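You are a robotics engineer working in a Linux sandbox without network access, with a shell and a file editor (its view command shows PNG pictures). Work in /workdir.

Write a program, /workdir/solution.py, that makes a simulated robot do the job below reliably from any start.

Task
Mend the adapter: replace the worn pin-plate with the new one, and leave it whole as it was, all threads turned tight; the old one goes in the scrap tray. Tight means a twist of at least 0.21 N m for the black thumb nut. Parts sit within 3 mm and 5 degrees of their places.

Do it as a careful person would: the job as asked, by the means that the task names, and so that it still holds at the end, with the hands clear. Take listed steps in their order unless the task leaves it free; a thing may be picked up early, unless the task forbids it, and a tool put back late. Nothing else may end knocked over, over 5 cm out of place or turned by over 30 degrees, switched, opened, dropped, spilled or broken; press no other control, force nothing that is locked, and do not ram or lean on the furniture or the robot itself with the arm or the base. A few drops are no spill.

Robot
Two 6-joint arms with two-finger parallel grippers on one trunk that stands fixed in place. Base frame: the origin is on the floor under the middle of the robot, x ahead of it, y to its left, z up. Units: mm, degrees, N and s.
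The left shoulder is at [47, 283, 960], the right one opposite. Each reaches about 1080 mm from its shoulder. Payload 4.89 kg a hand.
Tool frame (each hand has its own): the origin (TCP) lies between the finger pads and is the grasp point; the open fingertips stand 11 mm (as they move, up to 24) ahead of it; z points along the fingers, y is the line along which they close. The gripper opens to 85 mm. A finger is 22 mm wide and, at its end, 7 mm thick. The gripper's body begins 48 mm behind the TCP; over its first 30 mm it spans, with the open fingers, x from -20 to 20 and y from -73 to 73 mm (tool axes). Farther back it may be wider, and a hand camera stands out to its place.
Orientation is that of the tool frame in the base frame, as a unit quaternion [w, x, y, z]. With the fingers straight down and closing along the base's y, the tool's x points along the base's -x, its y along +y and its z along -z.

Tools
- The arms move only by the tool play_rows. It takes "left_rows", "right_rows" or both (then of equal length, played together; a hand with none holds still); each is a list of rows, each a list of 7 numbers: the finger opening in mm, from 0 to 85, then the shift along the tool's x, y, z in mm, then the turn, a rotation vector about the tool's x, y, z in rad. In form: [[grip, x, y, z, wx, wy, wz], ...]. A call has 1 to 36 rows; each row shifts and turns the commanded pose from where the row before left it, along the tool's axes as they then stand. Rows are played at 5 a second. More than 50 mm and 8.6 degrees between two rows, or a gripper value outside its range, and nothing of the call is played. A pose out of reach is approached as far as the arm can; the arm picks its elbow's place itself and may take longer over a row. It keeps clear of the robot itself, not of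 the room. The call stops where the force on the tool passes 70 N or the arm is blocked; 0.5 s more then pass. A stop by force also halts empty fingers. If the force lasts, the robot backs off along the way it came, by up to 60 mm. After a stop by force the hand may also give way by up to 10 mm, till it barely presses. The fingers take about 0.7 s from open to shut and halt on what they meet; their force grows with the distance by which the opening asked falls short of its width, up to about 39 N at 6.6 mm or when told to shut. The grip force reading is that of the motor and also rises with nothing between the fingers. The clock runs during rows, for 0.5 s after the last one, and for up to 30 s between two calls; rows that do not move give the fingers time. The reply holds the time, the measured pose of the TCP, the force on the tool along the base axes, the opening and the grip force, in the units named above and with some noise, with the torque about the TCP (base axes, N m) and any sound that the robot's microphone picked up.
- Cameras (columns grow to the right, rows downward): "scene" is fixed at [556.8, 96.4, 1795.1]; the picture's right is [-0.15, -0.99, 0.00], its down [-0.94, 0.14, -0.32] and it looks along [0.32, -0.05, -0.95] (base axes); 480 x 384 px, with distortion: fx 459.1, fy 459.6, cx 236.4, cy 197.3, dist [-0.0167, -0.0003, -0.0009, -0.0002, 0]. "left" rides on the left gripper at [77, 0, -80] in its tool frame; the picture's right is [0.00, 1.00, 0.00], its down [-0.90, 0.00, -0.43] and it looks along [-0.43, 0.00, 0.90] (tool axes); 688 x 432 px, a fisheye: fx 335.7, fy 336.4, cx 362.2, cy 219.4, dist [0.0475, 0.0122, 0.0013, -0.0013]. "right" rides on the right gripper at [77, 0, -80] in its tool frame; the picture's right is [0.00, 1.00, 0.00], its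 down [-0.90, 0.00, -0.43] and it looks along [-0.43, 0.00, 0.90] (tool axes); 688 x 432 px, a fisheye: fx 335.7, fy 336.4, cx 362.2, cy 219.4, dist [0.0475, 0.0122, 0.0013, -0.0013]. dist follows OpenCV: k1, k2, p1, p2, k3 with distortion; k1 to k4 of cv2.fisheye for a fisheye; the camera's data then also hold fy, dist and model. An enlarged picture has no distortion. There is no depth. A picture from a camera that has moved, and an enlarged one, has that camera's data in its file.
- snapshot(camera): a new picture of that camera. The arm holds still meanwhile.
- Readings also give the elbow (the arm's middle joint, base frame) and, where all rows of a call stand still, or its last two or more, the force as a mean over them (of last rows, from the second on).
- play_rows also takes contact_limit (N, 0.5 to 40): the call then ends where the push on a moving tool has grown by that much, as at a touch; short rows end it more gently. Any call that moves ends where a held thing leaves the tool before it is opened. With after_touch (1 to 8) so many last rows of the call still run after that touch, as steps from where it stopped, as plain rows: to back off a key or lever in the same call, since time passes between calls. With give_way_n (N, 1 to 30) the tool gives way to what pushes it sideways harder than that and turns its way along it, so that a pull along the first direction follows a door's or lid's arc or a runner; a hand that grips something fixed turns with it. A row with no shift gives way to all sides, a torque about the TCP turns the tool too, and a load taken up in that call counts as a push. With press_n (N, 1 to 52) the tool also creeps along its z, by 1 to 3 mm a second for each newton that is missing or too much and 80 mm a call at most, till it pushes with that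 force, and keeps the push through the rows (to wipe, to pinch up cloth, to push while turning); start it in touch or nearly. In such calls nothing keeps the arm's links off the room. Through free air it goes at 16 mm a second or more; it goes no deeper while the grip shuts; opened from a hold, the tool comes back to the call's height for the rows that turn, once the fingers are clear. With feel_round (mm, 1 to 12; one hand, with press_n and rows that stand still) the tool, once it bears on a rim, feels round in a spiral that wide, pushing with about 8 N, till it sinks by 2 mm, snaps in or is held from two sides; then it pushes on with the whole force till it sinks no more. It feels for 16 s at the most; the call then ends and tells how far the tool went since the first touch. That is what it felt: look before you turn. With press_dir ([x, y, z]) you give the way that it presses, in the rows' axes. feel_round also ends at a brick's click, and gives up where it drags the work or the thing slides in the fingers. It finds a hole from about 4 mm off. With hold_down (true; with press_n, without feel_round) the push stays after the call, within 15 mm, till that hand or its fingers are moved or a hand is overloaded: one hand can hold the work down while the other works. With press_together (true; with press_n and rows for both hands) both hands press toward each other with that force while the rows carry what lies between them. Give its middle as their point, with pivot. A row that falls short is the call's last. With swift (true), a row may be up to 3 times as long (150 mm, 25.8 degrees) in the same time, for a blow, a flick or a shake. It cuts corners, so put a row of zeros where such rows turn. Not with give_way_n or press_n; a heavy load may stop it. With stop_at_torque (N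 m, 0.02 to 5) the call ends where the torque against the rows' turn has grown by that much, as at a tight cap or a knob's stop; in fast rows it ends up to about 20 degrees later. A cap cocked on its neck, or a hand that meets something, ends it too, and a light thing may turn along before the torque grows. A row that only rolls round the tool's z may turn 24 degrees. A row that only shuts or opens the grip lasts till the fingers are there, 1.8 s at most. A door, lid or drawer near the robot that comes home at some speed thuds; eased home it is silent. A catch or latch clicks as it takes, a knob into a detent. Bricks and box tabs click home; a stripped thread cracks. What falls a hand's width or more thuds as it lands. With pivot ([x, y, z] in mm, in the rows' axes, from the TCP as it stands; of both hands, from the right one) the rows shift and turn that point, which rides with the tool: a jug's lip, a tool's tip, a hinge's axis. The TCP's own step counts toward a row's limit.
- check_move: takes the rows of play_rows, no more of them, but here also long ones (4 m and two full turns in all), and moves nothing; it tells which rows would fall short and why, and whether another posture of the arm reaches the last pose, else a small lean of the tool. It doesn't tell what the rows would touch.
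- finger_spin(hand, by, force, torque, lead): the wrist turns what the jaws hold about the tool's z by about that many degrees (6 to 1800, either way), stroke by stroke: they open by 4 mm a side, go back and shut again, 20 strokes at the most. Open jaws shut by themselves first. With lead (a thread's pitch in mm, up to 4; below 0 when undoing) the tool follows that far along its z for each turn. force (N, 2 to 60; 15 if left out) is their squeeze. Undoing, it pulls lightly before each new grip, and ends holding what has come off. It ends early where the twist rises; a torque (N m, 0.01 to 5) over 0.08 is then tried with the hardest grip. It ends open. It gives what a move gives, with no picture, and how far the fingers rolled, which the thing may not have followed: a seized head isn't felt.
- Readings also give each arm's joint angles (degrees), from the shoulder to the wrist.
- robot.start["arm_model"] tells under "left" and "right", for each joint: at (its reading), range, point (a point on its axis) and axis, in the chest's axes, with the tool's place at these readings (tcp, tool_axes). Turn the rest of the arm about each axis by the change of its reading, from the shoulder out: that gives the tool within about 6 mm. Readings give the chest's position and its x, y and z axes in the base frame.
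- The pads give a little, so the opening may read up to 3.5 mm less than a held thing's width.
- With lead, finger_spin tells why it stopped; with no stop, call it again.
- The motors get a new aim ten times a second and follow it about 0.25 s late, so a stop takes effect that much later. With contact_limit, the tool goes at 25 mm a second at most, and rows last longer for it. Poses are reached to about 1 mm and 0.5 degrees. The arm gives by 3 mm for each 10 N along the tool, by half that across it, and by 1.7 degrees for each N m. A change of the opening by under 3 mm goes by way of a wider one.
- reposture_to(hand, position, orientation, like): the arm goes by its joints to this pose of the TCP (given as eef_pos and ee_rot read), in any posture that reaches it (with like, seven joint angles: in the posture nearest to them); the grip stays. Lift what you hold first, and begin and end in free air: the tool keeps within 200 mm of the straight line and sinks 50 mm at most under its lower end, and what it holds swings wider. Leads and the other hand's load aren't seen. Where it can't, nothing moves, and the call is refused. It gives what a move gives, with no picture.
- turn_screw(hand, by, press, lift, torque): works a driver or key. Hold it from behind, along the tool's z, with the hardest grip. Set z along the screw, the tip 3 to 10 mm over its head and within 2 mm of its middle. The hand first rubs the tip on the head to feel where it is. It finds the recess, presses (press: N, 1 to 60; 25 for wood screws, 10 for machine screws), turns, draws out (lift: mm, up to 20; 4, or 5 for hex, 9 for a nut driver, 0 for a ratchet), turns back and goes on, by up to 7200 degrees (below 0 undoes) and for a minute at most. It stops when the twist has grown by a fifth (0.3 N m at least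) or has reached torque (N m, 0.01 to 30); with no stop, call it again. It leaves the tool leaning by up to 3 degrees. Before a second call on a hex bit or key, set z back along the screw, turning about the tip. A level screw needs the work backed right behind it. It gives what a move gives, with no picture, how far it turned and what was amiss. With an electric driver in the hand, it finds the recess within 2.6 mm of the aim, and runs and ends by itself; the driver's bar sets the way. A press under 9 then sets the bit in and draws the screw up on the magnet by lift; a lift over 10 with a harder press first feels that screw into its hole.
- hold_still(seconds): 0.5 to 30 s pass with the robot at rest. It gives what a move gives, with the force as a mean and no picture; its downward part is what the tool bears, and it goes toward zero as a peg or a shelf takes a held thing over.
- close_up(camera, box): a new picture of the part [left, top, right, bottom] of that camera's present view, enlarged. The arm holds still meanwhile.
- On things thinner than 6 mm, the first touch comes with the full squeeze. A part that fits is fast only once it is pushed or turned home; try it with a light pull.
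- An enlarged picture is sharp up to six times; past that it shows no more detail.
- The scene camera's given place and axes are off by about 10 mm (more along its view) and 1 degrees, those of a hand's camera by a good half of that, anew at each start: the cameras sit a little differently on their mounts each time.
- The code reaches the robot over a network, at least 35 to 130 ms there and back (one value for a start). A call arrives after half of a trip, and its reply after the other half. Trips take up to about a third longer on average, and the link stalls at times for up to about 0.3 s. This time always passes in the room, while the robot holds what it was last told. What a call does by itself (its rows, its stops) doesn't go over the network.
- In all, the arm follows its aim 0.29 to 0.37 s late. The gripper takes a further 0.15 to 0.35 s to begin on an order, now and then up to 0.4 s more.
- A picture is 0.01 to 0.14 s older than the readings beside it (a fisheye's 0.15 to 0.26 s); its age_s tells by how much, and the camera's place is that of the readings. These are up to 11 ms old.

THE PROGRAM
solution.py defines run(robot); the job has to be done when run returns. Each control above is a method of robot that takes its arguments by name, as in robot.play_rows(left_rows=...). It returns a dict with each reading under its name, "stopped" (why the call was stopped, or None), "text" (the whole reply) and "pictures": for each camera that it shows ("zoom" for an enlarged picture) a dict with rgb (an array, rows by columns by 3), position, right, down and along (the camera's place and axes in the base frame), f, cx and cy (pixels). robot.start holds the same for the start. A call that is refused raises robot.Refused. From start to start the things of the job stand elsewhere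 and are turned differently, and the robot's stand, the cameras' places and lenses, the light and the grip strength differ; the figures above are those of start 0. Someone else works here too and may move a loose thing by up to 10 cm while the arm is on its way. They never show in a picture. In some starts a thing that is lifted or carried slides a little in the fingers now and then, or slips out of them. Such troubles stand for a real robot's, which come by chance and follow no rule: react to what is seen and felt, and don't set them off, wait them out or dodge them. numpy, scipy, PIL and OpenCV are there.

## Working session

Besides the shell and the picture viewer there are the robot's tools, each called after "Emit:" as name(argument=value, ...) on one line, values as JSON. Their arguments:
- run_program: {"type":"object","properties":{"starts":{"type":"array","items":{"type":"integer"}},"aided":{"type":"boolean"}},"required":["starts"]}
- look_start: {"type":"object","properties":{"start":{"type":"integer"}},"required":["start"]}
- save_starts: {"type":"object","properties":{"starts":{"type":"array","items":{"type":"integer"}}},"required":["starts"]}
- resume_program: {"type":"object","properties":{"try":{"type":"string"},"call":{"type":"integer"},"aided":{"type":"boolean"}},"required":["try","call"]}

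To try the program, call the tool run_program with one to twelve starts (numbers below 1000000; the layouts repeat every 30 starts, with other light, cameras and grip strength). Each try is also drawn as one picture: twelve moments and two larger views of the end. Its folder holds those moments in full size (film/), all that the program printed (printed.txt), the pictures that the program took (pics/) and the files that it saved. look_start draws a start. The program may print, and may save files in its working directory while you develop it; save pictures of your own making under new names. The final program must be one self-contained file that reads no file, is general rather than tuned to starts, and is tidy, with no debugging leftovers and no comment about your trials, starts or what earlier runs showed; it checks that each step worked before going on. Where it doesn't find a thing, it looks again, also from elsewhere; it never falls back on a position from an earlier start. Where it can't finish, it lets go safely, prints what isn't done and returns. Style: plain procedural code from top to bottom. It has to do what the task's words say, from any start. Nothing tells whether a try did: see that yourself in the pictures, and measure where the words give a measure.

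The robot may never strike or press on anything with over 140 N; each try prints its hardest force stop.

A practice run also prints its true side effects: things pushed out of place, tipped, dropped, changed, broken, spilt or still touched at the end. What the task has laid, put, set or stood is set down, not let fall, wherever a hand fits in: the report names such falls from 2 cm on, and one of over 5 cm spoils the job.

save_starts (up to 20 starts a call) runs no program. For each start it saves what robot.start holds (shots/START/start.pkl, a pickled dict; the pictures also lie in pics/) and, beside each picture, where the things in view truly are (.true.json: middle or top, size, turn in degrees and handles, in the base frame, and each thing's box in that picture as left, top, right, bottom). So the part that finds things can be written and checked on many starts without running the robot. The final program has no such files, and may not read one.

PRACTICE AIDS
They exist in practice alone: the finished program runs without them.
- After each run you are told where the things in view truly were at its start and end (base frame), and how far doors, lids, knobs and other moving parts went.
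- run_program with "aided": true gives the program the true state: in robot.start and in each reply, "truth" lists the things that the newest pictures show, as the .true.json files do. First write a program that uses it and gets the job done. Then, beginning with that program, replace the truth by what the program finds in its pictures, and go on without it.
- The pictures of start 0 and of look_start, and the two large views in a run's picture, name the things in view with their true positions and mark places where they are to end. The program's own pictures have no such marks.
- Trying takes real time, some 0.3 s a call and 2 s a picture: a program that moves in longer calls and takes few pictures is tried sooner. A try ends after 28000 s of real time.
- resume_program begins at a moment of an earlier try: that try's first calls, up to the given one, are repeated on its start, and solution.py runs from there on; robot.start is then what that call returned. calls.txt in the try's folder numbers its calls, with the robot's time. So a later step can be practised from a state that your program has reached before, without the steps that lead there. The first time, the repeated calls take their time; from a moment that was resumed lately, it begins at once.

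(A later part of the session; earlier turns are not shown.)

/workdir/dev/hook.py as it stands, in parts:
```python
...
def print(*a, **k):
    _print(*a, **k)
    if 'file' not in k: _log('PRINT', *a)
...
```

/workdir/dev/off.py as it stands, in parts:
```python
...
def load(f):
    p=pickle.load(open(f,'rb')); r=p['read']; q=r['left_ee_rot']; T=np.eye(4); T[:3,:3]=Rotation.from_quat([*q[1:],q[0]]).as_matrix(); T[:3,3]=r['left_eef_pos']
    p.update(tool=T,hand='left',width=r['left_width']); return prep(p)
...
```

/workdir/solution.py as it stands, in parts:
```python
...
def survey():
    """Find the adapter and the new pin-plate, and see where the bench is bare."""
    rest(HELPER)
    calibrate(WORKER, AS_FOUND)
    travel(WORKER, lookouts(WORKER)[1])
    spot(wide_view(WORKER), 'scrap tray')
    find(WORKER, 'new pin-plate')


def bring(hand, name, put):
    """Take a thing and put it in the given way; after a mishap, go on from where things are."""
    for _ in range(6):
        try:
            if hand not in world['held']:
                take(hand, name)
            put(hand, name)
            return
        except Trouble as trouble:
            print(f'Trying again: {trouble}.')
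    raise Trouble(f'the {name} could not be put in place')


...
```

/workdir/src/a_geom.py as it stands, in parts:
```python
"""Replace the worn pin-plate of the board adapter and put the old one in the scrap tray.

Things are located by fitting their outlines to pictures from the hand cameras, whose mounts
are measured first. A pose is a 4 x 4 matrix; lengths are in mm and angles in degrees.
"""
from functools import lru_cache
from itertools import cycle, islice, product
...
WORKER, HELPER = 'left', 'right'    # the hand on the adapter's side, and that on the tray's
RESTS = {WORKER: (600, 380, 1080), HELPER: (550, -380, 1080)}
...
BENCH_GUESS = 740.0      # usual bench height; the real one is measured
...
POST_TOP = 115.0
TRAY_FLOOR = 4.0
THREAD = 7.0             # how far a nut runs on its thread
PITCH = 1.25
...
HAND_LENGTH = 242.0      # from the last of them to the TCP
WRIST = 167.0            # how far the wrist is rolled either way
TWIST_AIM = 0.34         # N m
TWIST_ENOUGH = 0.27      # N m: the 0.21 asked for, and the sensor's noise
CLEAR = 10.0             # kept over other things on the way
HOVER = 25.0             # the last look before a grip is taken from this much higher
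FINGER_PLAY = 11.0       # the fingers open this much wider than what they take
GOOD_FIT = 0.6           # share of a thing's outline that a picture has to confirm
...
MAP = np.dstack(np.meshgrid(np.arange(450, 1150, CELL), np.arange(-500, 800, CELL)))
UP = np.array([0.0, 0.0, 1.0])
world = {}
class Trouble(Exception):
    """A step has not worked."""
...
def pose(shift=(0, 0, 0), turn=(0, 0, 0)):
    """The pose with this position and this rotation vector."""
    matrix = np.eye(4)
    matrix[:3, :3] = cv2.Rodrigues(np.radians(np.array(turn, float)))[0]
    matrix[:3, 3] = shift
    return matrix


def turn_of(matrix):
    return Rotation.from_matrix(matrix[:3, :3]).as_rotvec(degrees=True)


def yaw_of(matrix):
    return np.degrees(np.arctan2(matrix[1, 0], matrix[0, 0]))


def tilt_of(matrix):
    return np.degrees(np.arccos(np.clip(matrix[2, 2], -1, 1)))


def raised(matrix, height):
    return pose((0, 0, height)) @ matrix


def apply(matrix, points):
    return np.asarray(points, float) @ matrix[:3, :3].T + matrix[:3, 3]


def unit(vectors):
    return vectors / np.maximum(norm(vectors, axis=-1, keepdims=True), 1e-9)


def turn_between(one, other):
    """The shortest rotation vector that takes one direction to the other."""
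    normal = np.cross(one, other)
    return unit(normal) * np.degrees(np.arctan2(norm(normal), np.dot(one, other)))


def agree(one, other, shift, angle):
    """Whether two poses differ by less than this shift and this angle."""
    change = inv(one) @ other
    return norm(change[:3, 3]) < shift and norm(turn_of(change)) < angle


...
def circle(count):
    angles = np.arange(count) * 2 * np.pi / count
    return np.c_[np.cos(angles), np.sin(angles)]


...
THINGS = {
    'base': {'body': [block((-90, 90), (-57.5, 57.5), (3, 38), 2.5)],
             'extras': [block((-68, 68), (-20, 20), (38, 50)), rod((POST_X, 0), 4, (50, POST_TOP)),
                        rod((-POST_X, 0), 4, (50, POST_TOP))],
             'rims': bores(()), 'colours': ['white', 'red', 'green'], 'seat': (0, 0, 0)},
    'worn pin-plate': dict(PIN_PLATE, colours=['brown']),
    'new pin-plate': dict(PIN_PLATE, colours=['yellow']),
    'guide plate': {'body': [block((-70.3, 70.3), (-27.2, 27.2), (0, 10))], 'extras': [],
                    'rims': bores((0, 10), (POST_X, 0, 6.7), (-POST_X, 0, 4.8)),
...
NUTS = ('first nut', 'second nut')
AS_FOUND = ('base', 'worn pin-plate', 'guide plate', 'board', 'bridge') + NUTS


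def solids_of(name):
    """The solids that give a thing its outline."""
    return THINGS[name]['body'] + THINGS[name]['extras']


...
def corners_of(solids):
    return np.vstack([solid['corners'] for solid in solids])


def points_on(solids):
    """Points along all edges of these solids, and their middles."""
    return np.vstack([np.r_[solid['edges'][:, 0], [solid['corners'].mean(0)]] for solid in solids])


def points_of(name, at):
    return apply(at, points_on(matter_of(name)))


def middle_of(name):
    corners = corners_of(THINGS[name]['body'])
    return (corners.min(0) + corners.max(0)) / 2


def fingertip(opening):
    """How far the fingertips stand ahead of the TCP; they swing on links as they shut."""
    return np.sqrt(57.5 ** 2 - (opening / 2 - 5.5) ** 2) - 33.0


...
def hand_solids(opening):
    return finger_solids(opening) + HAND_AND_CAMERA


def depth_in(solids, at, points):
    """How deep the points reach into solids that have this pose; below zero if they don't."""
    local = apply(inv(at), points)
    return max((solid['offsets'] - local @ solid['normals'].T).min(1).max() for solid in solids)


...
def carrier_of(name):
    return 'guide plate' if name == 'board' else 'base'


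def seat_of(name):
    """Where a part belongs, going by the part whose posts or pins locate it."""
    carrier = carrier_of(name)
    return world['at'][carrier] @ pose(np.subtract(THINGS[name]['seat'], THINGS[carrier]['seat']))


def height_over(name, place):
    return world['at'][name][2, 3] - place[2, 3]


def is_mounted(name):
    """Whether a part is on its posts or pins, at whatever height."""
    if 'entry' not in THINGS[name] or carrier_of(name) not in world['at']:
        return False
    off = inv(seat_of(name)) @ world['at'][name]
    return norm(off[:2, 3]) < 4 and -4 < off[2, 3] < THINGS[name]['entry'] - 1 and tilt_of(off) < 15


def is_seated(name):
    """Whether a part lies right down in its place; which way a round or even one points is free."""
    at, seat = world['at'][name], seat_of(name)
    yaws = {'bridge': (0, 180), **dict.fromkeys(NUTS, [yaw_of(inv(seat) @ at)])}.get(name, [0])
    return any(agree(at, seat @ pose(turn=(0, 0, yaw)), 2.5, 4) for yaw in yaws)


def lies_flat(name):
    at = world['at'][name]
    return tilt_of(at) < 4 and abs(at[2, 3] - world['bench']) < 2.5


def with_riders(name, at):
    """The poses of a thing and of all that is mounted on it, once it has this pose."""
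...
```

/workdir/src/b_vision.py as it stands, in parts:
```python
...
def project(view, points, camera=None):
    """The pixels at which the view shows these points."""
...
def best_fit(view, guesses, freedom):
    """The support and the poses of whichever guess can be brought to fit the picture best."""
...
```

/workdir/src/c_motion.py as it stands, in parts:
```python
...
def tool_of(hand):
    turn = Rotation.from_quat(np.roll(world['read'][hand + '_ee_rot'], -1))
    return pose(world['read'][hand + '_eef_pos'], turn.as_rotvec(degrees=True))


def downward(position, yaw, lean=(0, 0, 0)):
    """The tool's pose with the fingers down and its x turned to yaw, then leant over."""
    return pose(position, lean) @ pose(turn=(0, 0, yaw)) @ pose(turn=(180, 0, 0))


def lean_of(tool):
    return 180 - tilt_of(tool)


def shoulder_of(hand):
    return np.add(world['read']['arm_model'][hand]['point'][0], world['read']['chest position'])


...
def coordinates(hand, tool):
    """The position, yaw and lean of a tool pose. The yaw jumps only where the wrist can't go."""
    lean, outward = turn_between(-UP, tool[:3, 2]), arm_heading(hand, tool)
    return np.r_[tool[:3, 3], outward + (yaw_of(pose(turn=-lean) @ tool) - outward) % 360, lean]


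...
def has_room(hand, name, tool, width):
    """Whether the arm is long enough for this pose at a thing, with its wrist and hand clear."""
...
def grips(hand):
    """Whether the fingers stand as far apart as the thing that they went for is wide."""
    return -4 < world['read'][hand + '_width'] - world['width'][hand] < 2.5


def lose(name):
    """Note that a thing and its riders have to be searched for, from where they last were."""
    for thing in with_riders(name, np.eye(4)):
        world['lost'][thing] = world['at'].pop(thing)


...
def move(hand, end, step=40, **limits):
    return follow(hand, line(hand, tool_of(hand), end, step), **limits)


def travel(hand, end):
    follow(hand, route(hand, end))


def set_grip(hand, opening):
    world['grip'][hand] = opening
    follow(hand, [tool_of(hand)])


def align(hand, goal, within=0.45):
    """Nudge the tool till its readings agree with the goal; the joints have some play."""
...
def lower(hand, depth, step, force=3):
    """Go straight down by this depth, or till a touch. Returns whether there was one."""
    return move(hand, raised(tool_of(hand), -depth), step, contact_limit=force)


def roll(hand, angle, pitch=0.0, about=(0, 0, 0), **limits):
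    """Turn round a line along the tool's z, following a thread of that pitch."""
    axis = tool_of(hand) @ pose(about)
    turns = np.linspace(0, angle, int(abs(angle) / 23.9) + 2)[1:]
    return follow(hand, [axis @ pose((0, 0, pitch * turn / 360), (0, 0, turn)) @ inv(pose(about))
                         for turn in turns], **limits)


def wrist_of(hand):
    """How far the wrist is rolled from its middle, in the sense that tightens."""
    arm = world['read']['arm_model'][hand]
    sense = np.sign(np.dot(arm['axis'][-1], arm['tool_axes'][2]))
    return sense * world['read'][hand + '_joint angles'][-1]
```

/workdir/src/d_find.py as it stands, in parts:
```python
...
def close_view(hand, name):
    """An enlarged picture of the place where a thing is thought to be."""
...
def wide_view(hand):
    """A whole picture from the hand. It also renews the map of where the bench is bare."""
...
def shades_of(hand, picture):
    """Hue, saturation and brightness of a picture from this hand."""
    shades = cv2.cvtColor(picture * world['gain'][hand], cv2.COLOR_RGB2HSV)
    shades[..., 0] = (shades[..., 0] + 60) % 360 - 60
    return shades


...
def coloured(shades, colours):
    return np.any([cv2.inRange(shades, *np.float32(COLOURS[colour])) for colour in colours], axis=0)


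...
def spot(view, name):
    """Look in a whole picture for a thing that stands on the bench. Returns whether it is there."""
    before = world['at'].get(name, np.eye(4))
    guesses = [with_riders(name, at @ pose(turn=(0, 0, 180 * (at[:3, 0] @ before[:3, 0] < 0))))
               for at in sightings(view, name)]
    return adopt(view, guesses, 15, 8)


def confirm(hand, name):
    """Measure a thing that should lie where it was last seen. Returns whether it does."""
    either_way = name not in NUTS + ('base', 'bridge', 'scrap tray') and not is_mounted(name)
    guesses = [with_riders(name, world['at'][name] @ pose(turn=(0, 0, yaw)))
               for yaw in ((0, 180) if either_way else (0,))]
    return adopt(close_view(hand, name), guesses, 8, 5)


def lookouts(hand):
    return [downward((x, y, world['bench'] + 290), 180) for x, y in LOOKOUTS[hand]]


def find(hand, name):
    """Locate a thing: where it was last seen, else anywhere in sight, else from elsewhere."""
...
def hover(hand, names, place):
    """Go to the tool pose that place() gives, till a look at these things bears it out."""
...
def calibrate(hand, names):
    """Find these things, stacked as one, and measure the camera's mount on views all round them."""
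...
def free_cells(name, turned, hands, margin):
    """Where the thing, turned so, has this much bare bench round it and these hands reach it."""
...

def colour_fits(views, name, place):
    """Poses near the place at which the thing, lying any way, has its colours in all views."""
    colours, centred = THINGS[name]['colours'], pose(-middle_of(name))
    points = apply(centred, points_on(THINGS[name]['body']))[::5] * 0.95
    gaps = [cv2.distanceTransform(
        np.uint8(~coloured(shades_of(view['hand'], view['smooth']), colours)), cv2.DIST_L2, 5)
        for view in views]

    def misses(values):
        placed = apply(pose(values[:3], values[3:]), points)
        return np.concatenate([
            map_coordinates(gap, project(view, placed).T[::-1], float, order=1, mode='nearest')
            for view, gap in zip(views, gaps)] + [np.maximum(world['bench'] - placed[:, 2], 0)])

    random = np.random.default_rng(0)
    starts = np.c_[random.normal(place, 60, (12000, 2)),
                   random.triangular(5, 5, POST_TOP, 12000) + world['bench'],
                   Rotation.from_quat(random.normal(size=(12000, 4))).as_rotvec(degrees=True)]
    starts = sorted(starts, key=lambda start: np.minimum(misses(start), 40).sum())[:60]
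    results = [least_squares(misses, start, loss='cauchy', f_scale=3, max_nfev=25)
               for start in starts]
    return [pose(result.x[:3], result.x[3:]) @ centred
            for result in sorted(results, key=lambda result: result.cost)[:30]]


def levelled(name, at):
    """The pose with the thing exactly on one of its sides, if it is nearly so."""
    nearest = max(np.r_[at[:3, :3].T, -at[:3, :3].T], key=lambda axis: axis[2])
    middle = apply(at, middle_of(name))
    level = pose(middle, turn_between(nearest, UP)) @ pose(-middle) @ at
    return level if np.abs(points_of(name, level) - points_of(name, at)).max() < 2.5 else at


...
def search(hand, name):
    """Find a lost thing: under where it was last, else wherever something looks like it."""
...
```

```bash
cd /workdir && python - <<'E'
s=open('src/d_find.py').read()
a,b=s.index('def colour_fits('),s.index('def levelled(')
s=s[:a]+'''def colour_gaps(view, name):
    """How far each pixel is from one of the thing's colours. Known things may hide it."""
    shades = shades_of(view['hand'], view['smooth'])
    foreign = ~coloured(shades, THINGS[name]['colours'])
    limit = np.full(foreign.shape, 200.0)
    for other, at in world['at'].items():
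        outline = cv2.convexHull(project(view, points_of(other, at)).astype(np.int32))
        covered = cv2.fillConvexPoly(np.zeros(foreign.shape), outline, 1) > 0
        foreign |= covered & coloured(shades, THINGS[other]['colours'][:1])
        limit[covered] = 8
    return np.minimum(cv2.distanceTransform(np.uint8(foreign), cv2.DIST_L2, 5), limit)


def colour_fits(views, name, place):
    """Poses near the place at which the thing, lying any way, has its colours in all views."""
    centred = pose(-middle_of(name))
    points = apply(centred, points_on(THINGS[name]['body']))[::5] * 0.95
    gaps = [colour_gaps(view, name) for view in views]

    def misses(values):
        placed = apply(pose(values[:3], values[3:]), points)
        return np.concatenate([
            map_coordinates(gap, project(view, placed).T[::-1], order=1, mode='nearest')
            for view, gap in zip(views, gaps)] + [np.maximum(world['bench'] - placed[:, 2], 0)])

    random, count = np.random.default_rng(0), 12000
    starts = np.c_[random.normal(place, 60, (count, 2)),
                   random.triangular(5, 5, POST_TOP, count) + world['bench'],
                   Rotation.from_quat(random.normal(size=(count, 4))).as_rotvec(degrees=True)]
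    best_in_cell = {}
    for start in sorted(starts, key=lambda start: np.minimum(misses(start), 40).sum()):
        best_in_cell.setdefault(tuple(start[:2] // 16), start)
    results = [least_squares(misses, start, loss='cauchy', f_scale=3, max_nfev=25).x
               for start in islice(best_in_cell.values(), 40)]
    return [pose(result[:3], result[3:]) @ centred for result in results]


'''+s[b:]
open('src/d_find.py','w').write(s)
E
cat > src/e_handle.py <<'E'
# ---------------------------------------------------------------- choosing grips

def stands_free(name, held, width, up):
    """Whether the hand, at this pose on a thing, stays above what the thing stands on."""
    hand = apply(held, corners_of(hand_solids(width)))
    return (hand @ up).min() > (corners_of(solids_of(name)) @ up).min() + 1.3


def way_up(name, held, width):
    """The thing's direction that is up when it is set down with this grip: upright, else on end."""
    along = unit(np.cross(held[:3, 1], UP)) if name in NUTS else np.array([1.0, 0.0, 0.0])
    slant = THINGS[name].get('slant', 0) * UP
    return next((up for up in (UP, unit(slant + along), unit(slant - along))
                 if stands_free(name, held, width, up) and held[:3, 2] @ up < -0.4), None)


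def grips_on(name):
    """All tool poses on a thing that come from above, each with its width and its drawback."""
    at, holds = world['at'][name], THINGS[name]['holds']
    if name in NUTS:
        level = np.degrees(np.arctan2(at[2, 1], at[2, 0] + 1e-3))
        holds = [(holds[0][0] @ pose(turn=(0, 0, level + yaw)), holds[0][1])
                 for yaw in range(0, 180, 30)]
    for (box, size), swing, yaw in product(holds, range(0, 360, 15), (0, 180)):
        length, width, height = size
        turned = pose(turn=(0, swing, 0)) @ pose(turn=(0, 0, yaw))
        if lean_of(at @ box @ turned) > 62:
            continue
        face = np.array(list(product(np.linspace(-10, 10, 6) * (length > 0), [0],
                                     np.linspace(-0.45, 0.45, 10) * height)))
        for aside, depth in product((0, 6, -6), (9, 7, 4, 3, 1, -1)):
            on_box = turned @ pose((aside, 0, depth - fingertip(width)))
            x, _, z = apply(inv(on_box), face).T
            missed = np.mean((np.abs(x) > 11) | (z > fingertip(width)))
            for shift in (0, 20, -20, 40, -40, 58, -58)[:7 if length > 100 else 1] * (missed < 0.65):
                yield (box @ pose((shift, 0, 0)) @ on_box, width,
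                       200 * missed + abs(shift) + abs(aside) - depth)


def best_grip(hand, name):
    """The tool's pose on a thing and the width there: square over its middle, if that can be."""
    at, choices = world['at'][name], []
    for held, width, drawback in grips_on(name):
        up = way_up(name, held, width) if stands_free(name, held, width, at[2, :3]) else None
        tool = at @ held
        behind = apply(tool, (0, 0, -HAND_LENGTH))[0] - max(tool[0, 3], world['at']['base'][0, 3])
        if up is not None and behind < 30:
            leans = lean_of(tool) ** 2 + norm(turn_between(-up, held[:3, 2])) ** 2
            wrist = abs(coordinates(hand, tool)[3] - 170)
            choices.append((drawback + leans / 12 + 900 * (1 - up[2]) + wrist / 20, held, width))
    choices.sort(key=lambda choice: choice[0])
    roomy = (choice[1:] for choice in choices if has_room(hand, name, at @ choice[1], choice[2]))
    for held, width in islice(roomy, 150):
        if reaches(hand, raised(at @ held, HOVER if is_mounted(name) else 50)):
            return held, width
    raise Trouble(f'the fingers cannot get at the {name}')


# ---------------------------------------------------------------- taking and placing

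def close_on(hand, name):
    set_grip(hand, 0)
    if not grips(hand):
        release(hand)
        lose(name)
        raise Trouble(f'the fingers have missed the {name}')


def release(hand):
    """Open the fingers and draw them up."""
    world['held'].pop(hand, None)
    set_grip(hand, world['width'][hand] + FINGER_PLAY)
    move(hand, raised(tool_of(hand), HOVER), 10)


def reach_round(hand, name):
    """Bring the open fingers down on both sides of a thing."""
    held = None

    def over_it():
        nonlocal held
        held, world['width'][hand] = best_grip(hand, name)
        world['grip'][hand] = world['width'][hand] + FINGER_PLAY
        return raised(world['at'][name] @ held, max(HOVER, THINGS[name]['entry'] * is_mounted(name)))

    hover(hand, [carrier_of(name)] * is_mounted(name) + [name], over_it)
    grip = world['at'][name] @ held
    align(hand, raised(grip, HOVER - 5), 1.2)
    if move(hand, grip, 3, contact_limit=4) and not agree(tool_of(hand), grip, 2.5, 3):
        release(hand)
        lose(name)
        raise Trouble(f'the fingers have met something over the {name}')
    align(hand, grip, 0.6)


def lift_off(hand, name):
    """Draw the held thing gently up till it is clear of the posts."""
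    rise = THINGS[name]['entry'] + 3 - height_over(name, seat_of(name))
    if rise > 0 and lower(hand, -rise, 5, 8):
        lower(hand, height_over(name, seat_of(name)), 2, 12)
        release(hand)
        lose(name)
        raise Trouble(f'the {name} has stuck on the posts')


def take(hand, name):
    """Grip a thing and lift it off the adapter; a nut on its thread is turned off first."""
    reach_round(hand, name)
    on_adapter = is_mounted(name) or depth_in(solids_of(name), world['at'][name],
                                              points_of('base', world['at']['base'])) > -3
    if is_mounted(name) and name in NUTS:
        unscrew(hand, name)
    else:
        close_on(hand, name)
    world['held'][hand] = name
    if on_adapter:
        lift_off(hand, name)


def hold_of(hand):
    """The tool's pose on the thing that it holds."""
    return inv(world['at'][world['held'][hand]]) @ tool_of(hand)


def measure_held(hand):
    """See how the held thing sits in the fingers, where it may slide. Returns whether it shows."""
    name, view = world['held'][hand], close_view(hand, world['held'][hand])
    at = world['at'][name]
    freedom = (6, 1, 0, 0, 0, 0) if name in NUTS else (6, 1, 3, 0.3, 3, 1.5)
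    quality, fit = best_fit(view, [with_riders(name, at)], freedom)
    if quality < GOOD_FIT + 0.15 * (name not in NUTS):
        pads = tool_of(hand) @ pose((0, 0, fingertip(world['width'][hand]) - 5))
        guesses = [with_riders(name, pads @ pose((slide, 0, sag), (0, swing, 0)) @ inv(pads) @ at)
                   for slide, sag, swing in product((0, 8, -8), (0, 5), (0, 10, -10, 25, -25))]
        quality, fit = best_fit(view, guesses, (6, 1, 3, 0.3, 8, freedom[5]))
    if quality > GOOD_FIT:
        world['at'].update(fit)
    return quality > GOOD_FIT


def is_held_square(hand):
    """Whether the fingers hold the thing deep enough, from above and near its middle."""
    name, held = world['held'][hand], hold_of(hand)
    tip = apply(inv(THINGS[name]['holds'][0][0]) @ held, (0, 0, fingertip(world['width'][hand])))
    return lean_of(held) < 8 and tip[2] < 2.5 and norm(tip[:2]) < (1.8 if name in NUTS else 25)


def set_down(hand, place):
    """Lower the held thing onto a place till it bears, and let go."""
    name = world['held'][hand]
    move(hand, raised(place, height_over(name, place)) @ hold_of(hand), 10)
    if not lower(hand, height_over(name, place) - 9, 4):
        lower(hand, 20, 1)
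    height = height_over(name, place)
    if height > 15:
        wide_view(hand)
        raise Trouble(f'the {name} has met something on its way down')
    release(hand)
    world['at'].update(with_riders(name, place))
    if abs(height) > 3:
        lose(name)


def parking_place(hand, hands, margin):
    """A cell of the map with room for the held thing and the hand, and the thing's pose on it."""
    name, held, width = world['held'][hand], hold_of(hand), world['width'][hand]
    near = world['at']['base'][:2, 3] + ((-150, -150) if HELPER in hands else (-130, 150))
    up = way_up(name, held @ pose((0, 0, -3)), width)
    stood = pose(turn=turn_between(UP if up is None else up, UP)) @ pose(-middle_of(name))
    stood = raised(stood, -points_of(name, stood)[:, 2].min())
    closing = (stood @ held)[:3, 1]
    for heading in (0, 180, 90):
        turned = pose(turn=(0, 0, heading - np.degrees(np.arctan2(closing[1], closing[0])))) @ stood
        free = free_cells(name, turned, hands, margin + 30 * (tilt_of(stood) > 45))
        for cell in np.argwhere(free)[np.argsort(norm(MAP[free] - near, axis=1))][:4000:100]:
            place = pose((*MAP[tuple(cell)], world['bench'] + 2)) @ turned
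            if has_room(hand, name, place @ held, width):
                return tuple(cell), turned
    return None, None


def park(hand, name, hands=()):
    """Set the held thing down on bare bench near the adapter, within reach of these hands too."""
    hands = (hand, *hands)
    for margin, lookout in zip((50, 50, 42, 35, 25), cycle(lookouts(hand))):
        cell, turned = parking_place(hand, hands, margin)
        if cell is None:
            travel(hand, lookout)
            wide_view(hand)
            continue
        place = pose((*MAP[cell], world['bench'])) @ turned
        travel(hand, raised(place, 40) @ hold_of(hand))
        measure_held(hand)
        wide_view(hand)
        if free_cells(name, turned, hands, margin - 20)[cell]:
            set_down(hand, place)
            return
    raise Trouble(f'there is no room on the bench for the {name}')


def pass_on(hand, name):
    """Lay the held thing where the other hand can take it."""
    park(hand, name, [HELPER])


def is_passed_on(name):
    return lies_flat(name) and norm((world['at'][name][:3, 3] - shoulder_of(HELPER))[:2]) < 870


def scrap(hand, name):
    """Lay the held thing on the floor of the scrap tray."""
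    def place():
        ways = [world['at']['scrap tray'] @ pose(TRAY_FLOOR * UP, yaw * UP) for yaw in (0, 180)]
        return max(ways, key=lambda way: way[:3, 0] @ world['at'][name][:3, 0])

    if lean_of(hold_of(hand)) > 8 or abs(hold_of(hand)[0, 3]) > 45:
        park(hand, name)
        return
    hover(hand, ['scrap tray'], lambda: raised(place(), 42) @ hold_of(hand))
    measure_held(hand)
    set_down(hand, place())
    move(hand, raised(tool_of(hand), 80))
    if name in world['at'] and not confirm(hand, name):
        lose(name)


def is_scrapped(name):
    x, y, z = apply(inv(world['at']['scrap tray']), points_of(name, world['at'][name])).T
    return np.abs(x).max() < 99 and np.abs(y).max() < 59 and z.min() < TRAY_FLOOR + 3


def over_seat(name, height):
    """The pose of a part this far over its seat; a nut keeps the yaw that it has."""
    seat = raised(seat_of(name), height)
    return pose(seat[:3, 3], (0, 0, yaw_of(world['at'][name]))) if name in NUTS else seat


def slide_on(hand, name, bearing):
    """Lower the held part over the posts till it bears less than this high over its seat.

    Where it catches on a tip or a shoulder, it is tried again a little to the side.
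    """
    asides = np.r_[np.zeros((2, 2)), 0.8 * circle(4), 1.5 * circle(5)]
    height, misses = THINGS[name]['entry'] + 2.5, 0
    for _ in range(20):
        if misses == len(asides) or not measure_held(hand) or not is_held_square(hand):
            break
        align(hand, pose((*asides[misses], 0)) @ over_seat(name, height) @ hold_of(hand))
        lower(hand, height - bearing + 7, 1)
        reached = height_over(name, seat_of(name))
        if reached < bearing:
            return True
        misses = misses + 1 if reached > height - 6 else 0
        height = reached + 2.5
        move(hand, raised(tool_of(hand), 2.5))
    return False


def fit(hand, name):
    """Put the held part in its place on the adapter, or else lay it aside for a new grip."""
    if is_held_square(hand):
        hover(hand, [carrier_of(name)],
              lambda: over_seat(name, THINGS[name]['entry'] + CLEAR) @ hold_of(hand))
        if name in NUTS:
            roll(hand, -WRIST - wrist_of(hand))
        if slide_on(hand, name, THREAD + 2 if name in NUTS else 3):
            if name in NUTS:
                screw_down(hand, name)
            release(hand)
            world['at'].update(with_riders(name, over_seat(name, 0)))
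            if not confirm(hand, name) or not is_seated(name):
                lose(name)
            return
        print(f'The {name} has not gone on; it is gripped anew.')
        lift_off(hand, name)
    park(hand, name)


def is_fitted(name):
    return is_seated(name) and (name not in NUTS or name in world['tight'])


# ---------------------------------------------------------------- the nuts

def new_stroke(hand, name, wrist, height):
    """Let go of a nut that is this far up its thread, roll the wrist to there and grip anew."""
    width = world['width'][hand]
    world['at'][name] = raised(seat_of(name), height)
    set_grip(hand, width + FINGER_PLAY)
    roll(hand, wrist - wrist_of(hand))
    middle = apply(world['at'][name], (0, 0, 3.5 + fingertip(width)))
    move(hand, downward(middle, yaw_of(tool_of(hand))))
    close_on(hand, name)


def on_thread(hand):
    """Whether the gripped nut resists a light pull."""
    move(hand, raised(tool_of(hand), 3))
    pull = -world['read'][hand + '_ft_force'][2]
    if pull > 2:
        move(hand, raised(tool_of(hand), -3))
    return pull > 2


def unscrew(hand, name):
    """Turn a nut off its thread, stroke by stroke, and keep it in the fingers."""
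    height = np.clip(height_over(name, seat_of(name)), 0, THREAD)
    world['tight'].discard(name)
    for _ in range(14):
        new_stroke(hand, name, WRIST, height)
        if roll(hand, -2 * WRIST, PITCH, stop_at_torque=0.8):
            break
        height = min(height + PITCH * 2 * WRIST / 360, THREAD)
        if height == THREAD and not on_thread(hand):
            depth = 3.5 + fingertip(world['width'][hand])
            world['at'][name] = tool_of(hand) @ pose((0, 0, depth), (180, 0, 0))
            return
    release(hand)
    raise Trouble(f'the {name} does not come off')


def screw_down(hand, name):
    """Start the held nut on its thread, run it down and turn it tight."""
    height, middle = THREAD, inv(hold_of(hand))[:3, 3]
    for stroke in range(14):
        start = wrist_of(hand)
        stopped = roll(hand, WRIST - start, PITCH, middle * (stroke == 0), stop_at_torque=0.12)
        height = max(height - PITCH * (wrist_of(hand) - start) / 360, 0)
        if stroke == 0:
            if not on_thread(hand):
                raise Trouble(f'the {name} has not caught its thread')
            del world['held'][hand]
        if stopped and height < 2.5 and tighten(hand, name):
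            world['tight'].add(name)
            return
        new_stroke(hand, name, -WRIST, height)
    release(hand)
    raise Trouble(f'the {name} does not get tight')


def tighten(hand, name):
    """Turn a nut that has come down on, in small steps. Returns whether it is tight."""
    if wrist_of(hand) > WRIST - 90:
        new_stroke(hand, name, 0, 0)
    twists = [0.0] * 3
    while len(twists) < 21 and np.mean(twists[-4:]) < TWIST_AIM:
        roll(hand, 5, PITCH)
        twists.append(world['read'][hand + '_moment'][2])
    print(f'The {name} takes {np.mean(twists[-4:]):.2f} N m.')
    return np.mean(twists[-4:]) > TWIST_ENOUGH
E
cat > src/f_job.py <<'E'
# ---------------------------------------------------------------- the job

def begin(robot):
    world.update(robot=robot, read=dict(robot.start), lens=robot.start['pictures'], gain={},
                 mount={}, grip={WORKER: 85, HELPER: 85}, width={}, held={}, at={}, lost={},
                 tight=set(), bench=BENCH_GUESS, bare=np.zeros(MAP.shape[:2], bool))
    for hand in (WORKER, HELPER):
        camera = np.eye(4)
        camera[:3] = np.transpose([world['lens'][hand][key]
                                   for key in ('right', 'down', 'along', 'position')])
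        mount = inv(tool_of(hand)) @ camera
        world['mount'][hand] = pose(mount[:3, 3], turn_of(mount))


def rest(hand):
    travel(hand, downward(RESTS[hand], 180))


def survey():
    """Find the adapter and the new pin-plate, and see where the bench is bare."""
    rest(HELPER)
    calibrate(WORKER, AS_FOUND)
    travel(WORKER, lookouts(WORKER)[1])
    spot(wide_view(WORKER), 'scrap tray')
    find(WORKER, 'new pin-plate')


def bring(hand, name, put, is_done):
    """Take a thing and put it in the given way; after a mishap, go on from where things are."""
    for _ in range(14):
        try:
            for thing in list(world['lost']):
                search(hand, thing)
            if hand not in world['held']:
                if name != 'board' and not is_seated('board') and not lies_flat('board'):
                    bring(hand, 'board', park, lies_flat)
                if is_done(name):
                    return
                take(hand, name)
            put(hand, name)
        except Trouble as trouble:
            print(f'Trying again: {trouble}.')
    raise Trouble(f'the {name} could not be put in place')


def inspect():
    """Look the adapter over: every part has to be on its seat."""
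    hover(WORKER, ['base'], lambda: downward(apply(world['at']['base'], (0, 0, 190)), 180))
    for name in MENDED[1:]:
        if not is_fitted(name):
            raise Trouble(f'the {name} is not in its place')
    rest(WORKER)


def clear_away():
    """Have the other hand take the worn plate to the scrap tray."""
    calibrate(HELPER, ['worn pin-plate'])
    find(HELPER, 'scrap tray')
    bring(HELPER, 'worn pin-plate', scrap, is_scrapped)
    rest(HELPER)


def give_up(hand):
    """Set down whatever the hand holds, let go and withdraw."""
    with suppress(Trouble):
        if hand in world['held']:
            park(hand, world['held'][hand])
    with suppress(Trouble):
        if hand in world['held']:
            lower(hand, tool_of(hand)[2, 3] - world['bench'], 3)
        if world['grip'][hand] == 0:
            release(hand)
        rest(hand)


def run(robot):
    steps = [('find the adapter and the new pin-plate', survey)]
    steps += [(f'take off the {name}', bring, WORKER, name, park, lies_flat)
              for name in NUTS + ('bridge', 'guide plate')]
    steps += [('take off the worn pin-plate', bring, WORKER, 'worn pin-plate', pass_on, is_passed_on)]
    steps += [(f'fit the {name}', bring, WORKER, name, fit, is_fitted) for name in MENDED[1:]]
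    steps += [('check the adapter', inspect),
              ('put the worn pin-plate in the scrap tray', clear_away)]
    begin(robot)
    for index, (_, step, *arguments) in enumerate(steps):
        try:
            step(*arguments)
        except Trouble as trouble:
            give_up(WORKER)
            give_up(HELPER)
            print(f'Stopped: {trouble}. Not done:', '; '.join(left[0] for left in steps[index:]))
            return
    print('The adapter is mended and tight, and the worn pin-plate is in the scrap tray.')
E
python - <<'E'
s=open('src/a_geom.py').read()
s=s.replace("from functools","from contextlib import suppress\nfrom functools")
s=s.replace("'board', 'bridge') + NUTS\n","'board', 'bridge') + NUTS\nMENDED = ('base', 'new pin-plate', 'guide plate', 'board', 'bridge') + NUTS[::-1]\n")
open('src/a_geom.py','w').write(s)
E
cat > dev/t6.py <<'E'
exec(open('dev/off.py').read())
# grips offline on saved states
def reaches(h,t): return True
for run,step,name in [('011_start3',2,'first nut'),('011_start16',2,'first nut'),('011_start3',3,'second nut'),('011_start3',4,'bridge'),('011_start3',5,'guide plate'),('011_start3',5,'board'),('011_start3',6,'worn pin-plate'),('011_start18',7,'new pin-plate'),('011_start16',4,'new pin-plate'),('011_start4',7,'new pin-plate'),('011_start3',8,'guide plate'),('011_start3',9,'bridge'),('011_start3',10,'second nut')]:
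    world.update(pickle.load(open(f'runs/{run}/state{step:02d}.pkl','rb')),width={},lost={},tight=set()); t=time.time()
    try: held,w=best_grip('left',name); print(run,name,held[:3,3],w,coordinates('left',world['at'][name]@held),'%.1fs'%(time.time()-t))
    except Trouble as e: print(run,e)
print('righting')
for name,turn in (('bridge',(90,0,0)),('bridge',(-90,0,0)),('bridge',(180,0,0)),('second nut',(180,0,0)),('second nut',(90,0,0)),('guide plate',(180,0,0))):
  for yaw in (0,40,90,135):
    world.update(pickle.load(open('runs/011_start3/state08.pkl','rb')),width={},lost={},tight=set())
    if name=='guide plate': del world['at']['board']
    at=pose((835,400,0),(0,0,yaw))@pose(turn=turn); world['at'][name]=raised(at,740-points_of(name,at)[:,2].min()); print(name,turn,yaw)
    for k in range(5):
        t=time.time()
        try: held,w=best_grip('left',name)
        except Trouble as e: print('  ',e); break
        T=world['at'][name]@held; world['held']['left']=name; world['width']['left']=w; hold_of=lambda h:held
        cell,turned=parking_place('left',('left',),50)
        if cell is None: print('   no place'); break
        world['at'][name]=pose((*MAP[cell],740))@turned
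        print('  ',w,apply(held,(0,0,fingertip(w))).round(),coordinates('left',T).round(),'->',coordinates('left',world['at'][name]@held).round(),'tilt',round(tilt_of(turned)),'%.1fs'%(time.time()-t))
        if lies_flat(name): break
E
python dev/t6.py
```

```text
Traceback (most recent call last):
  File "/workdir/dev/t6.py", line 6, in <module>
    try: held,w=best_grip('left',name); print(run,name,held[:3,3],w,coordinates('left',world['at'][name]@held),'%.1fs'%(time.time()-t))
                ~~~~~~~~~^^^^^^^^^^^^^
  File "src/e_handle.py", line 43, in best_grip
    for held, width, drawback in grips_on(name):
                                 ~~~~~~~~^^^^^^
  File "src/e_handle.py", line 35, in grips_on
    for shift in (0, 20, -20, 40, -40, 58, -58)[:7 if length > 100 else 1] * (missed < 0.65):
                 ~~~~~~~~~~~~~~~~~~~~~~~~~~~~~~~~~~~~~~~~~~~~~~~~~~~~~~~~~~^~~~~~~~~~~~~~~~~
TypeError: can't multiply sequence by non-int of type 'numpy.bool'
```

```bash
cd /workdir && python - <<'E'
s=open('src/e_handle.py').read()
s=s.replace('''            for shift in (0, 20, -20, 40, -40, 58, -58)[:7 if length > 100 else 1] * (missed < 0.65):
                yield (box @ pose((shift, 0, 0)) @ on_box, width,
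                       200 * missed + abs(shift) + abs(aside) - depth)
''','''            for shift in (0, 20, -20, 40, -40, 58, -58):
                if abs(shift) <= length / 2 and missed < 0.65:
                    yield (box @ pose((shift, 0, 0)) @ on_box, width,
                           200 * missed + abs(shift) + abs(aside) - depth)
''')
open('src/e_handle.py','w').write(s)
s=open('src/a_geom.py').read()
s=s.replace('''    return norm(off[:2, 3]) < 4 and -4 < off[2, 3] < THINGS[name]['entry'] - 1 and tilt_of(off) < 15
''','''    return bool(norm(off[:2, 3]) < 4 and -4 < off[2, 3] < THINGS[name]['entry'] - 1
                and tilt_of(off) < 15)
''')
open('src/a_geom.py','w').write(s)
E
python dev/t6.py
```

```text
011_start3 first nut [-0.   -0.   25.25] 29.5 [835.01 210.99 869.4  179.9    0.     0.    -0.  ] 0.2s
011_start16 first nut [-0.   -0.   25.25] 29.5 [884.82 161.07 870.39 180.24  -0.     0.     0.  ] 0.2s
011_start3 second nut [-0.   -0.   25.25] 29.5 [834.52  98.84 869.4  179.82   0.     0.    -0.  ] 0.2s
011_start3 bridge [-0.    0.   42.13] 24 [835.01 155.16 854.28  89.89   0.    -0.     0.  ] 0.3s
011_start3 guide plate [-0.    0.   22.33] 54 [834.95 155.34 824.48  89.83   0.    -0.     0.  ] 0.1s
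011_start3 board [-0.   -2.   27.84] 22 [836.95 155.33 839.99  89.83   0.    -0.     0.  ] 0.0s
011_start3 worn pin-plate [-0.    0.   23.09] 50 [834.89 155.23 813.25  89.93   0.    -0.     0.  ] 0.1s
011_start18 new pin-plate [-20.     0.    23.09] 50 [957.25 314.31 762.69 130.66  -0.    -0.     0.  ] 0.1s
011_start16 new pin-plate [58.    0.   23.09] 50 [783.82 223.57 764.23  88.42   0.    -0.     0.  ] 0.2s
011_start4 new pin-plate [-0.    0.   23.09] 50 [716.66 216.88 763.01 186.53   0.    -0.     0.  ] 0.1s
011_start3 guide plate [-0.    0.   22.33] 54 [700.    92.5  762.48  89.97   0.    -0.     0.  ] 0.1s
011_start3 bridge [-0.    0.   42.13] 24 [657.5  430.   782.28  90.23   0.     0.    -0.  ] 0.3s
011_start3 second nut [-0.   -0.   25.25] 29.5 [690.   227.5  765.4  176.37  -0.    -0.     0.  ] 0.2s
righting
bridge (90, 0, 0) 0
   32 [-45.  -2.  16.] [773. 384. 767. 360.  -0. -45.   0.] -> [684. 425. 871.  88. -45.  -4.   0.] tilt 85 0.1s
   24 [-14.   0.  21.] [709. 410. 842. 360.   0.  40.  -0.] -> [658. 399. 778.  90.  45.  -0.   0.] tilt 0 0.4s
bridge (90, 0, 0) 40
   32 [-45.  -2.  16.] [798. 348. 767.  40.  29. -34.   0.] -> [684. 425. 871.  88. -45.  -4.   0.] tilt 85 0.1s
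   24 [-14.   0.  21.] [709. 410. 842. 360.   0.  40.  -0.] -> [658. 399. 778.  90.  45.  -0.   0.] tilt 0 0.4s
bridge (90, 0, 0) 90
   32 [45. -2. 16.] [851. 462. 767. 270. -45.  -0.   0.] -> [808. 355. 871.  92. -45.   4.   0.] tilt 85 0.1s
   24 [-6.  0. 21.] [782. 340. 822. 180.   0. -40.   0.] -> [658. 419. 778.  90.  45.   0.  -0.] tilt 0 0.3s
bridge (90, 0, 0) 135
   32 [45. -2. 16.] [802. 455. 767. 315. -32. -32.   0.] -> [808. 355. 871.  92. -45.   4.   0.] tilt 85 0.1s
   24 [-6.  0. 21.] [782. 340. 822. 180.   0. -40.   0.] -> [658. 419. 778.  90.  45.   0.  -0.] tilt 0 0.3s
bridge (-90, 0, 0) 0
   32 [-45.   2.  16.] [773. 416. 767. 360.   0. -45.   0.] -> [808. 355. 871.  92. -45.   4.   0.] tilt 85 0.1s
   24 [ 6.  0. 21.] [782. 340. 822. 180.  -0. -40.   0.] -> [658. 419. 778.  90.  45.  -0.   0.] tilt 0 0.4s
bridge (-90, 0, 0) 40
   32 [-45.   2.  16.] [777. 372. 767.  40.  29. -34.   0.] -> [808. 355. 871.  92. -45.   4.   0.] tilt 85 0.1s
   24 [ 6.  0. 21.] [782. 340. 822. 180.  -0. -40.   0.] -> [658. 419. 778.  90.  45.  -0.   0.] tilt 0 0.4s
bridge (-90, 0, 0) 90
   32 [45.  2. 16.] [819. 462. 767. 270. -45.   0.   0.] -> [684. 425. 871.  88. -45.  -4.   0.] tilt 85 0.1s
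   24 [14.  0. 21.] [709. 410. 842. 360.  -0.  40.   0.] -> [658. 399. 778.  90.  45.   0.  -0.] tilt 0 0.4s
bridge (-90, 0, 0) 135
   32 [45.  2. 16.] [780. 433. 767. 315. -32. -32.   0.] -> [684. 425. 871.  88. -45.  -4.   0.] tilt 85 0.1s
   24 [14.  0. 21.] [709. 410. 842. 360.  -0.  40.   0.] -> [658. 399. 778.  90.  45.   0.  -0.] tilt 0 0.4s
bridge (180, 0, 0) 0
   the fingers cannot get at the bridge
bridge (180, 0, 0) 40
   the fingers cannot get at the bridge
bridge (180, 0, 0) 90
   the fingers cannot get at the bridge
bridge (180, 0, 0) 135
   the fingers cannot get at the bridge
second nut (180, 0, 0) 0
   the fingers cannot get at the second nut
second nut (180, 0, 0) 40
   the fingers cannot get at the second nut
second nut (180, 0, 0) 90
   the fingers cannot get at the second nut
second nut (180, 0, 0) 135
   the fingers cannot get at the second nut
second nut (90, 0, 0) 0
   29.5 [-0. -9. 10.] [835. 390. 769.  90.   0.   0.  -0.] -> [792. 315. 769.  90.   0.   0.  -0.] tilt 90 0.1s
   29.5 [-0. -9. 10.] [793. 315. 769.  90.   0.   0.  -0.] -> [792. 315. 769.  90.  -0.   0.   0.] tilt 90 0.1s
   29.5 [-0. -9. 10.] [793. 315. 769.  90.  -0.   0.   0.] -> [792. 315. 769.  90.  -0.   0.   0.] tilt 90 0.1s
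   29.5 [-0. -9. 10.] [793. 315. 769.  90.  -0.   0.   0.] -> [792. 315. 769.  90.   0.   0.  -0.] tilt 90 0.1s
   29.5 [-0. -9. 10.] [793. 315. 769.  90.   0.   0.  -0.] -> [792. 315. 769.  90.   0.   0.  -0.] tilt 90 0.1s
second nut (90, 0, 0) 40
   29.5 [-0. -9. 10.] [842. 392. 769. 130.  -0.   0.   0.] -> [792. 315. 769.  90.   0.   0.  -0.] tilt 90 0.1s
   29.5 [-0. -9. 10.] [793. 315. 769.  90.   0.   0.  -0.] -> [792. 315. 769.  90.  -0.   0.   0.] tilt 90 0.1s
   29.5 [-0. -9. 10.] [793. 315. 769.  90.  -0.   0.   0.] -> [792. 315. 769.  90.  -0.   0.   0.] tilt 90 0.1s
   29.5 [-0. -9. 10.] [793. 315. 769.  90.  -0.   0.   0.] -> [792. 315. 769.  90.   0.   0.  -0.] tilt 90 0.1s
   29.5 [-0. -9. 10.] [793. 315. 769.  90.   0.   0.  -0.] -> [792. 315. 769.  90.   0.   0.  -0.] tilt 90 0.1s
second nut (90, 0, 0) 90
   29.5 [-0. -9. 10.] [846. 400. 769. 180.  -0.   0.   0.] -> [792. 315. 769.  90.   0.   0.  -0.] tilt 90 0.1s
   29.5 [-0. -9. 10.] [793. 315. 769.  90.   0.   0.  -0.] -> [792. 315. 769.  90.  -0.   0.   0.] tilt 90 0.1s
   29.5 [-0. -9. 10.] [793. 315. 769.  90.  -0.   0.   0.] -> [792. 315. 769.  90.  -0.   0.   0.] tilt 90 0.1s
   29.5 [-0. -9. 10.] [793. 315. 769.  90.  -0.   0.   0.] -> [792. 315. 769.  90.   0.   0.  -0.] tilt 90 0.1s
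   29.5 [-0. -9. 10.] [793. 315. 769.  90.   0.   0.  -0.] -> [792. 315. 769.  90.   0.   0.  -0.] tilt 90 0.1s
second nut (90, 0, 0) 135
   29.5 [-0. -9. 10.] [842. 407. 769. 225.  -0.  -0.   0.] -> [792. 315. 769.  90.   0.   0.  -0.] tilt 90 0.1s
   29.5 [-0. -9. 10.] [793. 315. 769.  90.   0.   0.  -0.] -> [792. 315. 769.  90.  -0.   0.   0.] tilt 90 0.1s
   29.5 [-0. -9. 10.] [793. 315. 769.  90.  -0.   0.   0.] -> [792. 315. 769.  90.  -0.   0.   0.] tilt 90 0.1s
   29.5 [-0. -9. 10.] [793. 315. 769.  90.  -0.   0.   0.] -> [792. 315. 769.  90.   0.   0.  -0.] tilt 90 0.1s
   29.5 [-0. -9. 10.] [793. 315. 769.  90.   0.   0.  -0.] -> [792. 315. 769.  90.   0.   0.  -0.] tilt 90 0.1s
guide plate (180, 0, 0) 0
   the fingers cannot get at the guide plate
guide plate (180, 0, 0) 40
   the fingers cannot get at the guide plate
guide plate (180, 0, 0) 90
   the fingers cannot get at the guide plate
guide plate (180, 0, 0) 135
   the fingers cannot get at the guide plate
```

```bash
cd /workdir && python - <<'E'
exec(open('dev/off.py').read())
world.update(pickle.load(open('runs/011_start3/state08.pkl','rb')),width={},lost={},tight=set())
C=corners_of(hand_solids(29.5))
for lean in (60,45,30,15,-15,-30,-45,-60):
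    T=downward((0,0,0),0)@pose(turn=(0,lean,0))@pose((0,0,-fingertip(29.5))); z=apply(T,C)[:,2]; print(lean,z.min(),C[z.argmin()],lean_of(T))
name='second nut'; at=pose((835,400,0))@pose(turn=(90,0,0)); at=world['at'][name]=raised(at,740-points_of(name,at)[:,2].min())
import collections; c=collections.Counter()
for held,w,d in grips_on(name):
    if stands_free(name,held,w,at[2,:3]):
        up=way_up(name,held,w); c[round(lean_of(at@held)),str(None if up is None else up[2]),bool(has_room('left',name,at@held,w))]+=1
print(sorted(c.items()))
E
```

```text
60 -9.526279441628828 [-11.   -22.75  23.75] 59.999999999999986
45 -7.778174593052025 [-11.   -22.75  23.75] 45.0
30 -5.5 [-11.   -22.75  23.75] 30.0
15 -2.8470094961277326 [-11.   -22.75  23.75] 14.999999999999972
-15 -2.8470094961277326 [ 11.   -22.75  23.75] 14.999999999999972
-30 -5.5 [ 11.   -22.75  23.75] 30.0
-45 -22.096308167674234 [110. -30. -55.] 45.0
-60 -55.8872437608384 [110. -30. -55.] 59.999999999999986
[((0, '0.0', True), 30), ((15, '0.0', True), 60), ((30, '0.0', False), 6), ((30, '0.0', True), 55), ((30, '1.0', False), 3), ((33, '0.0', False), 8), ((45, '0.0', True), 26), ((60, '0.0', False), 6), ((60, '0.0', True), 11), ((60, '1.0', False), 5)]
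```

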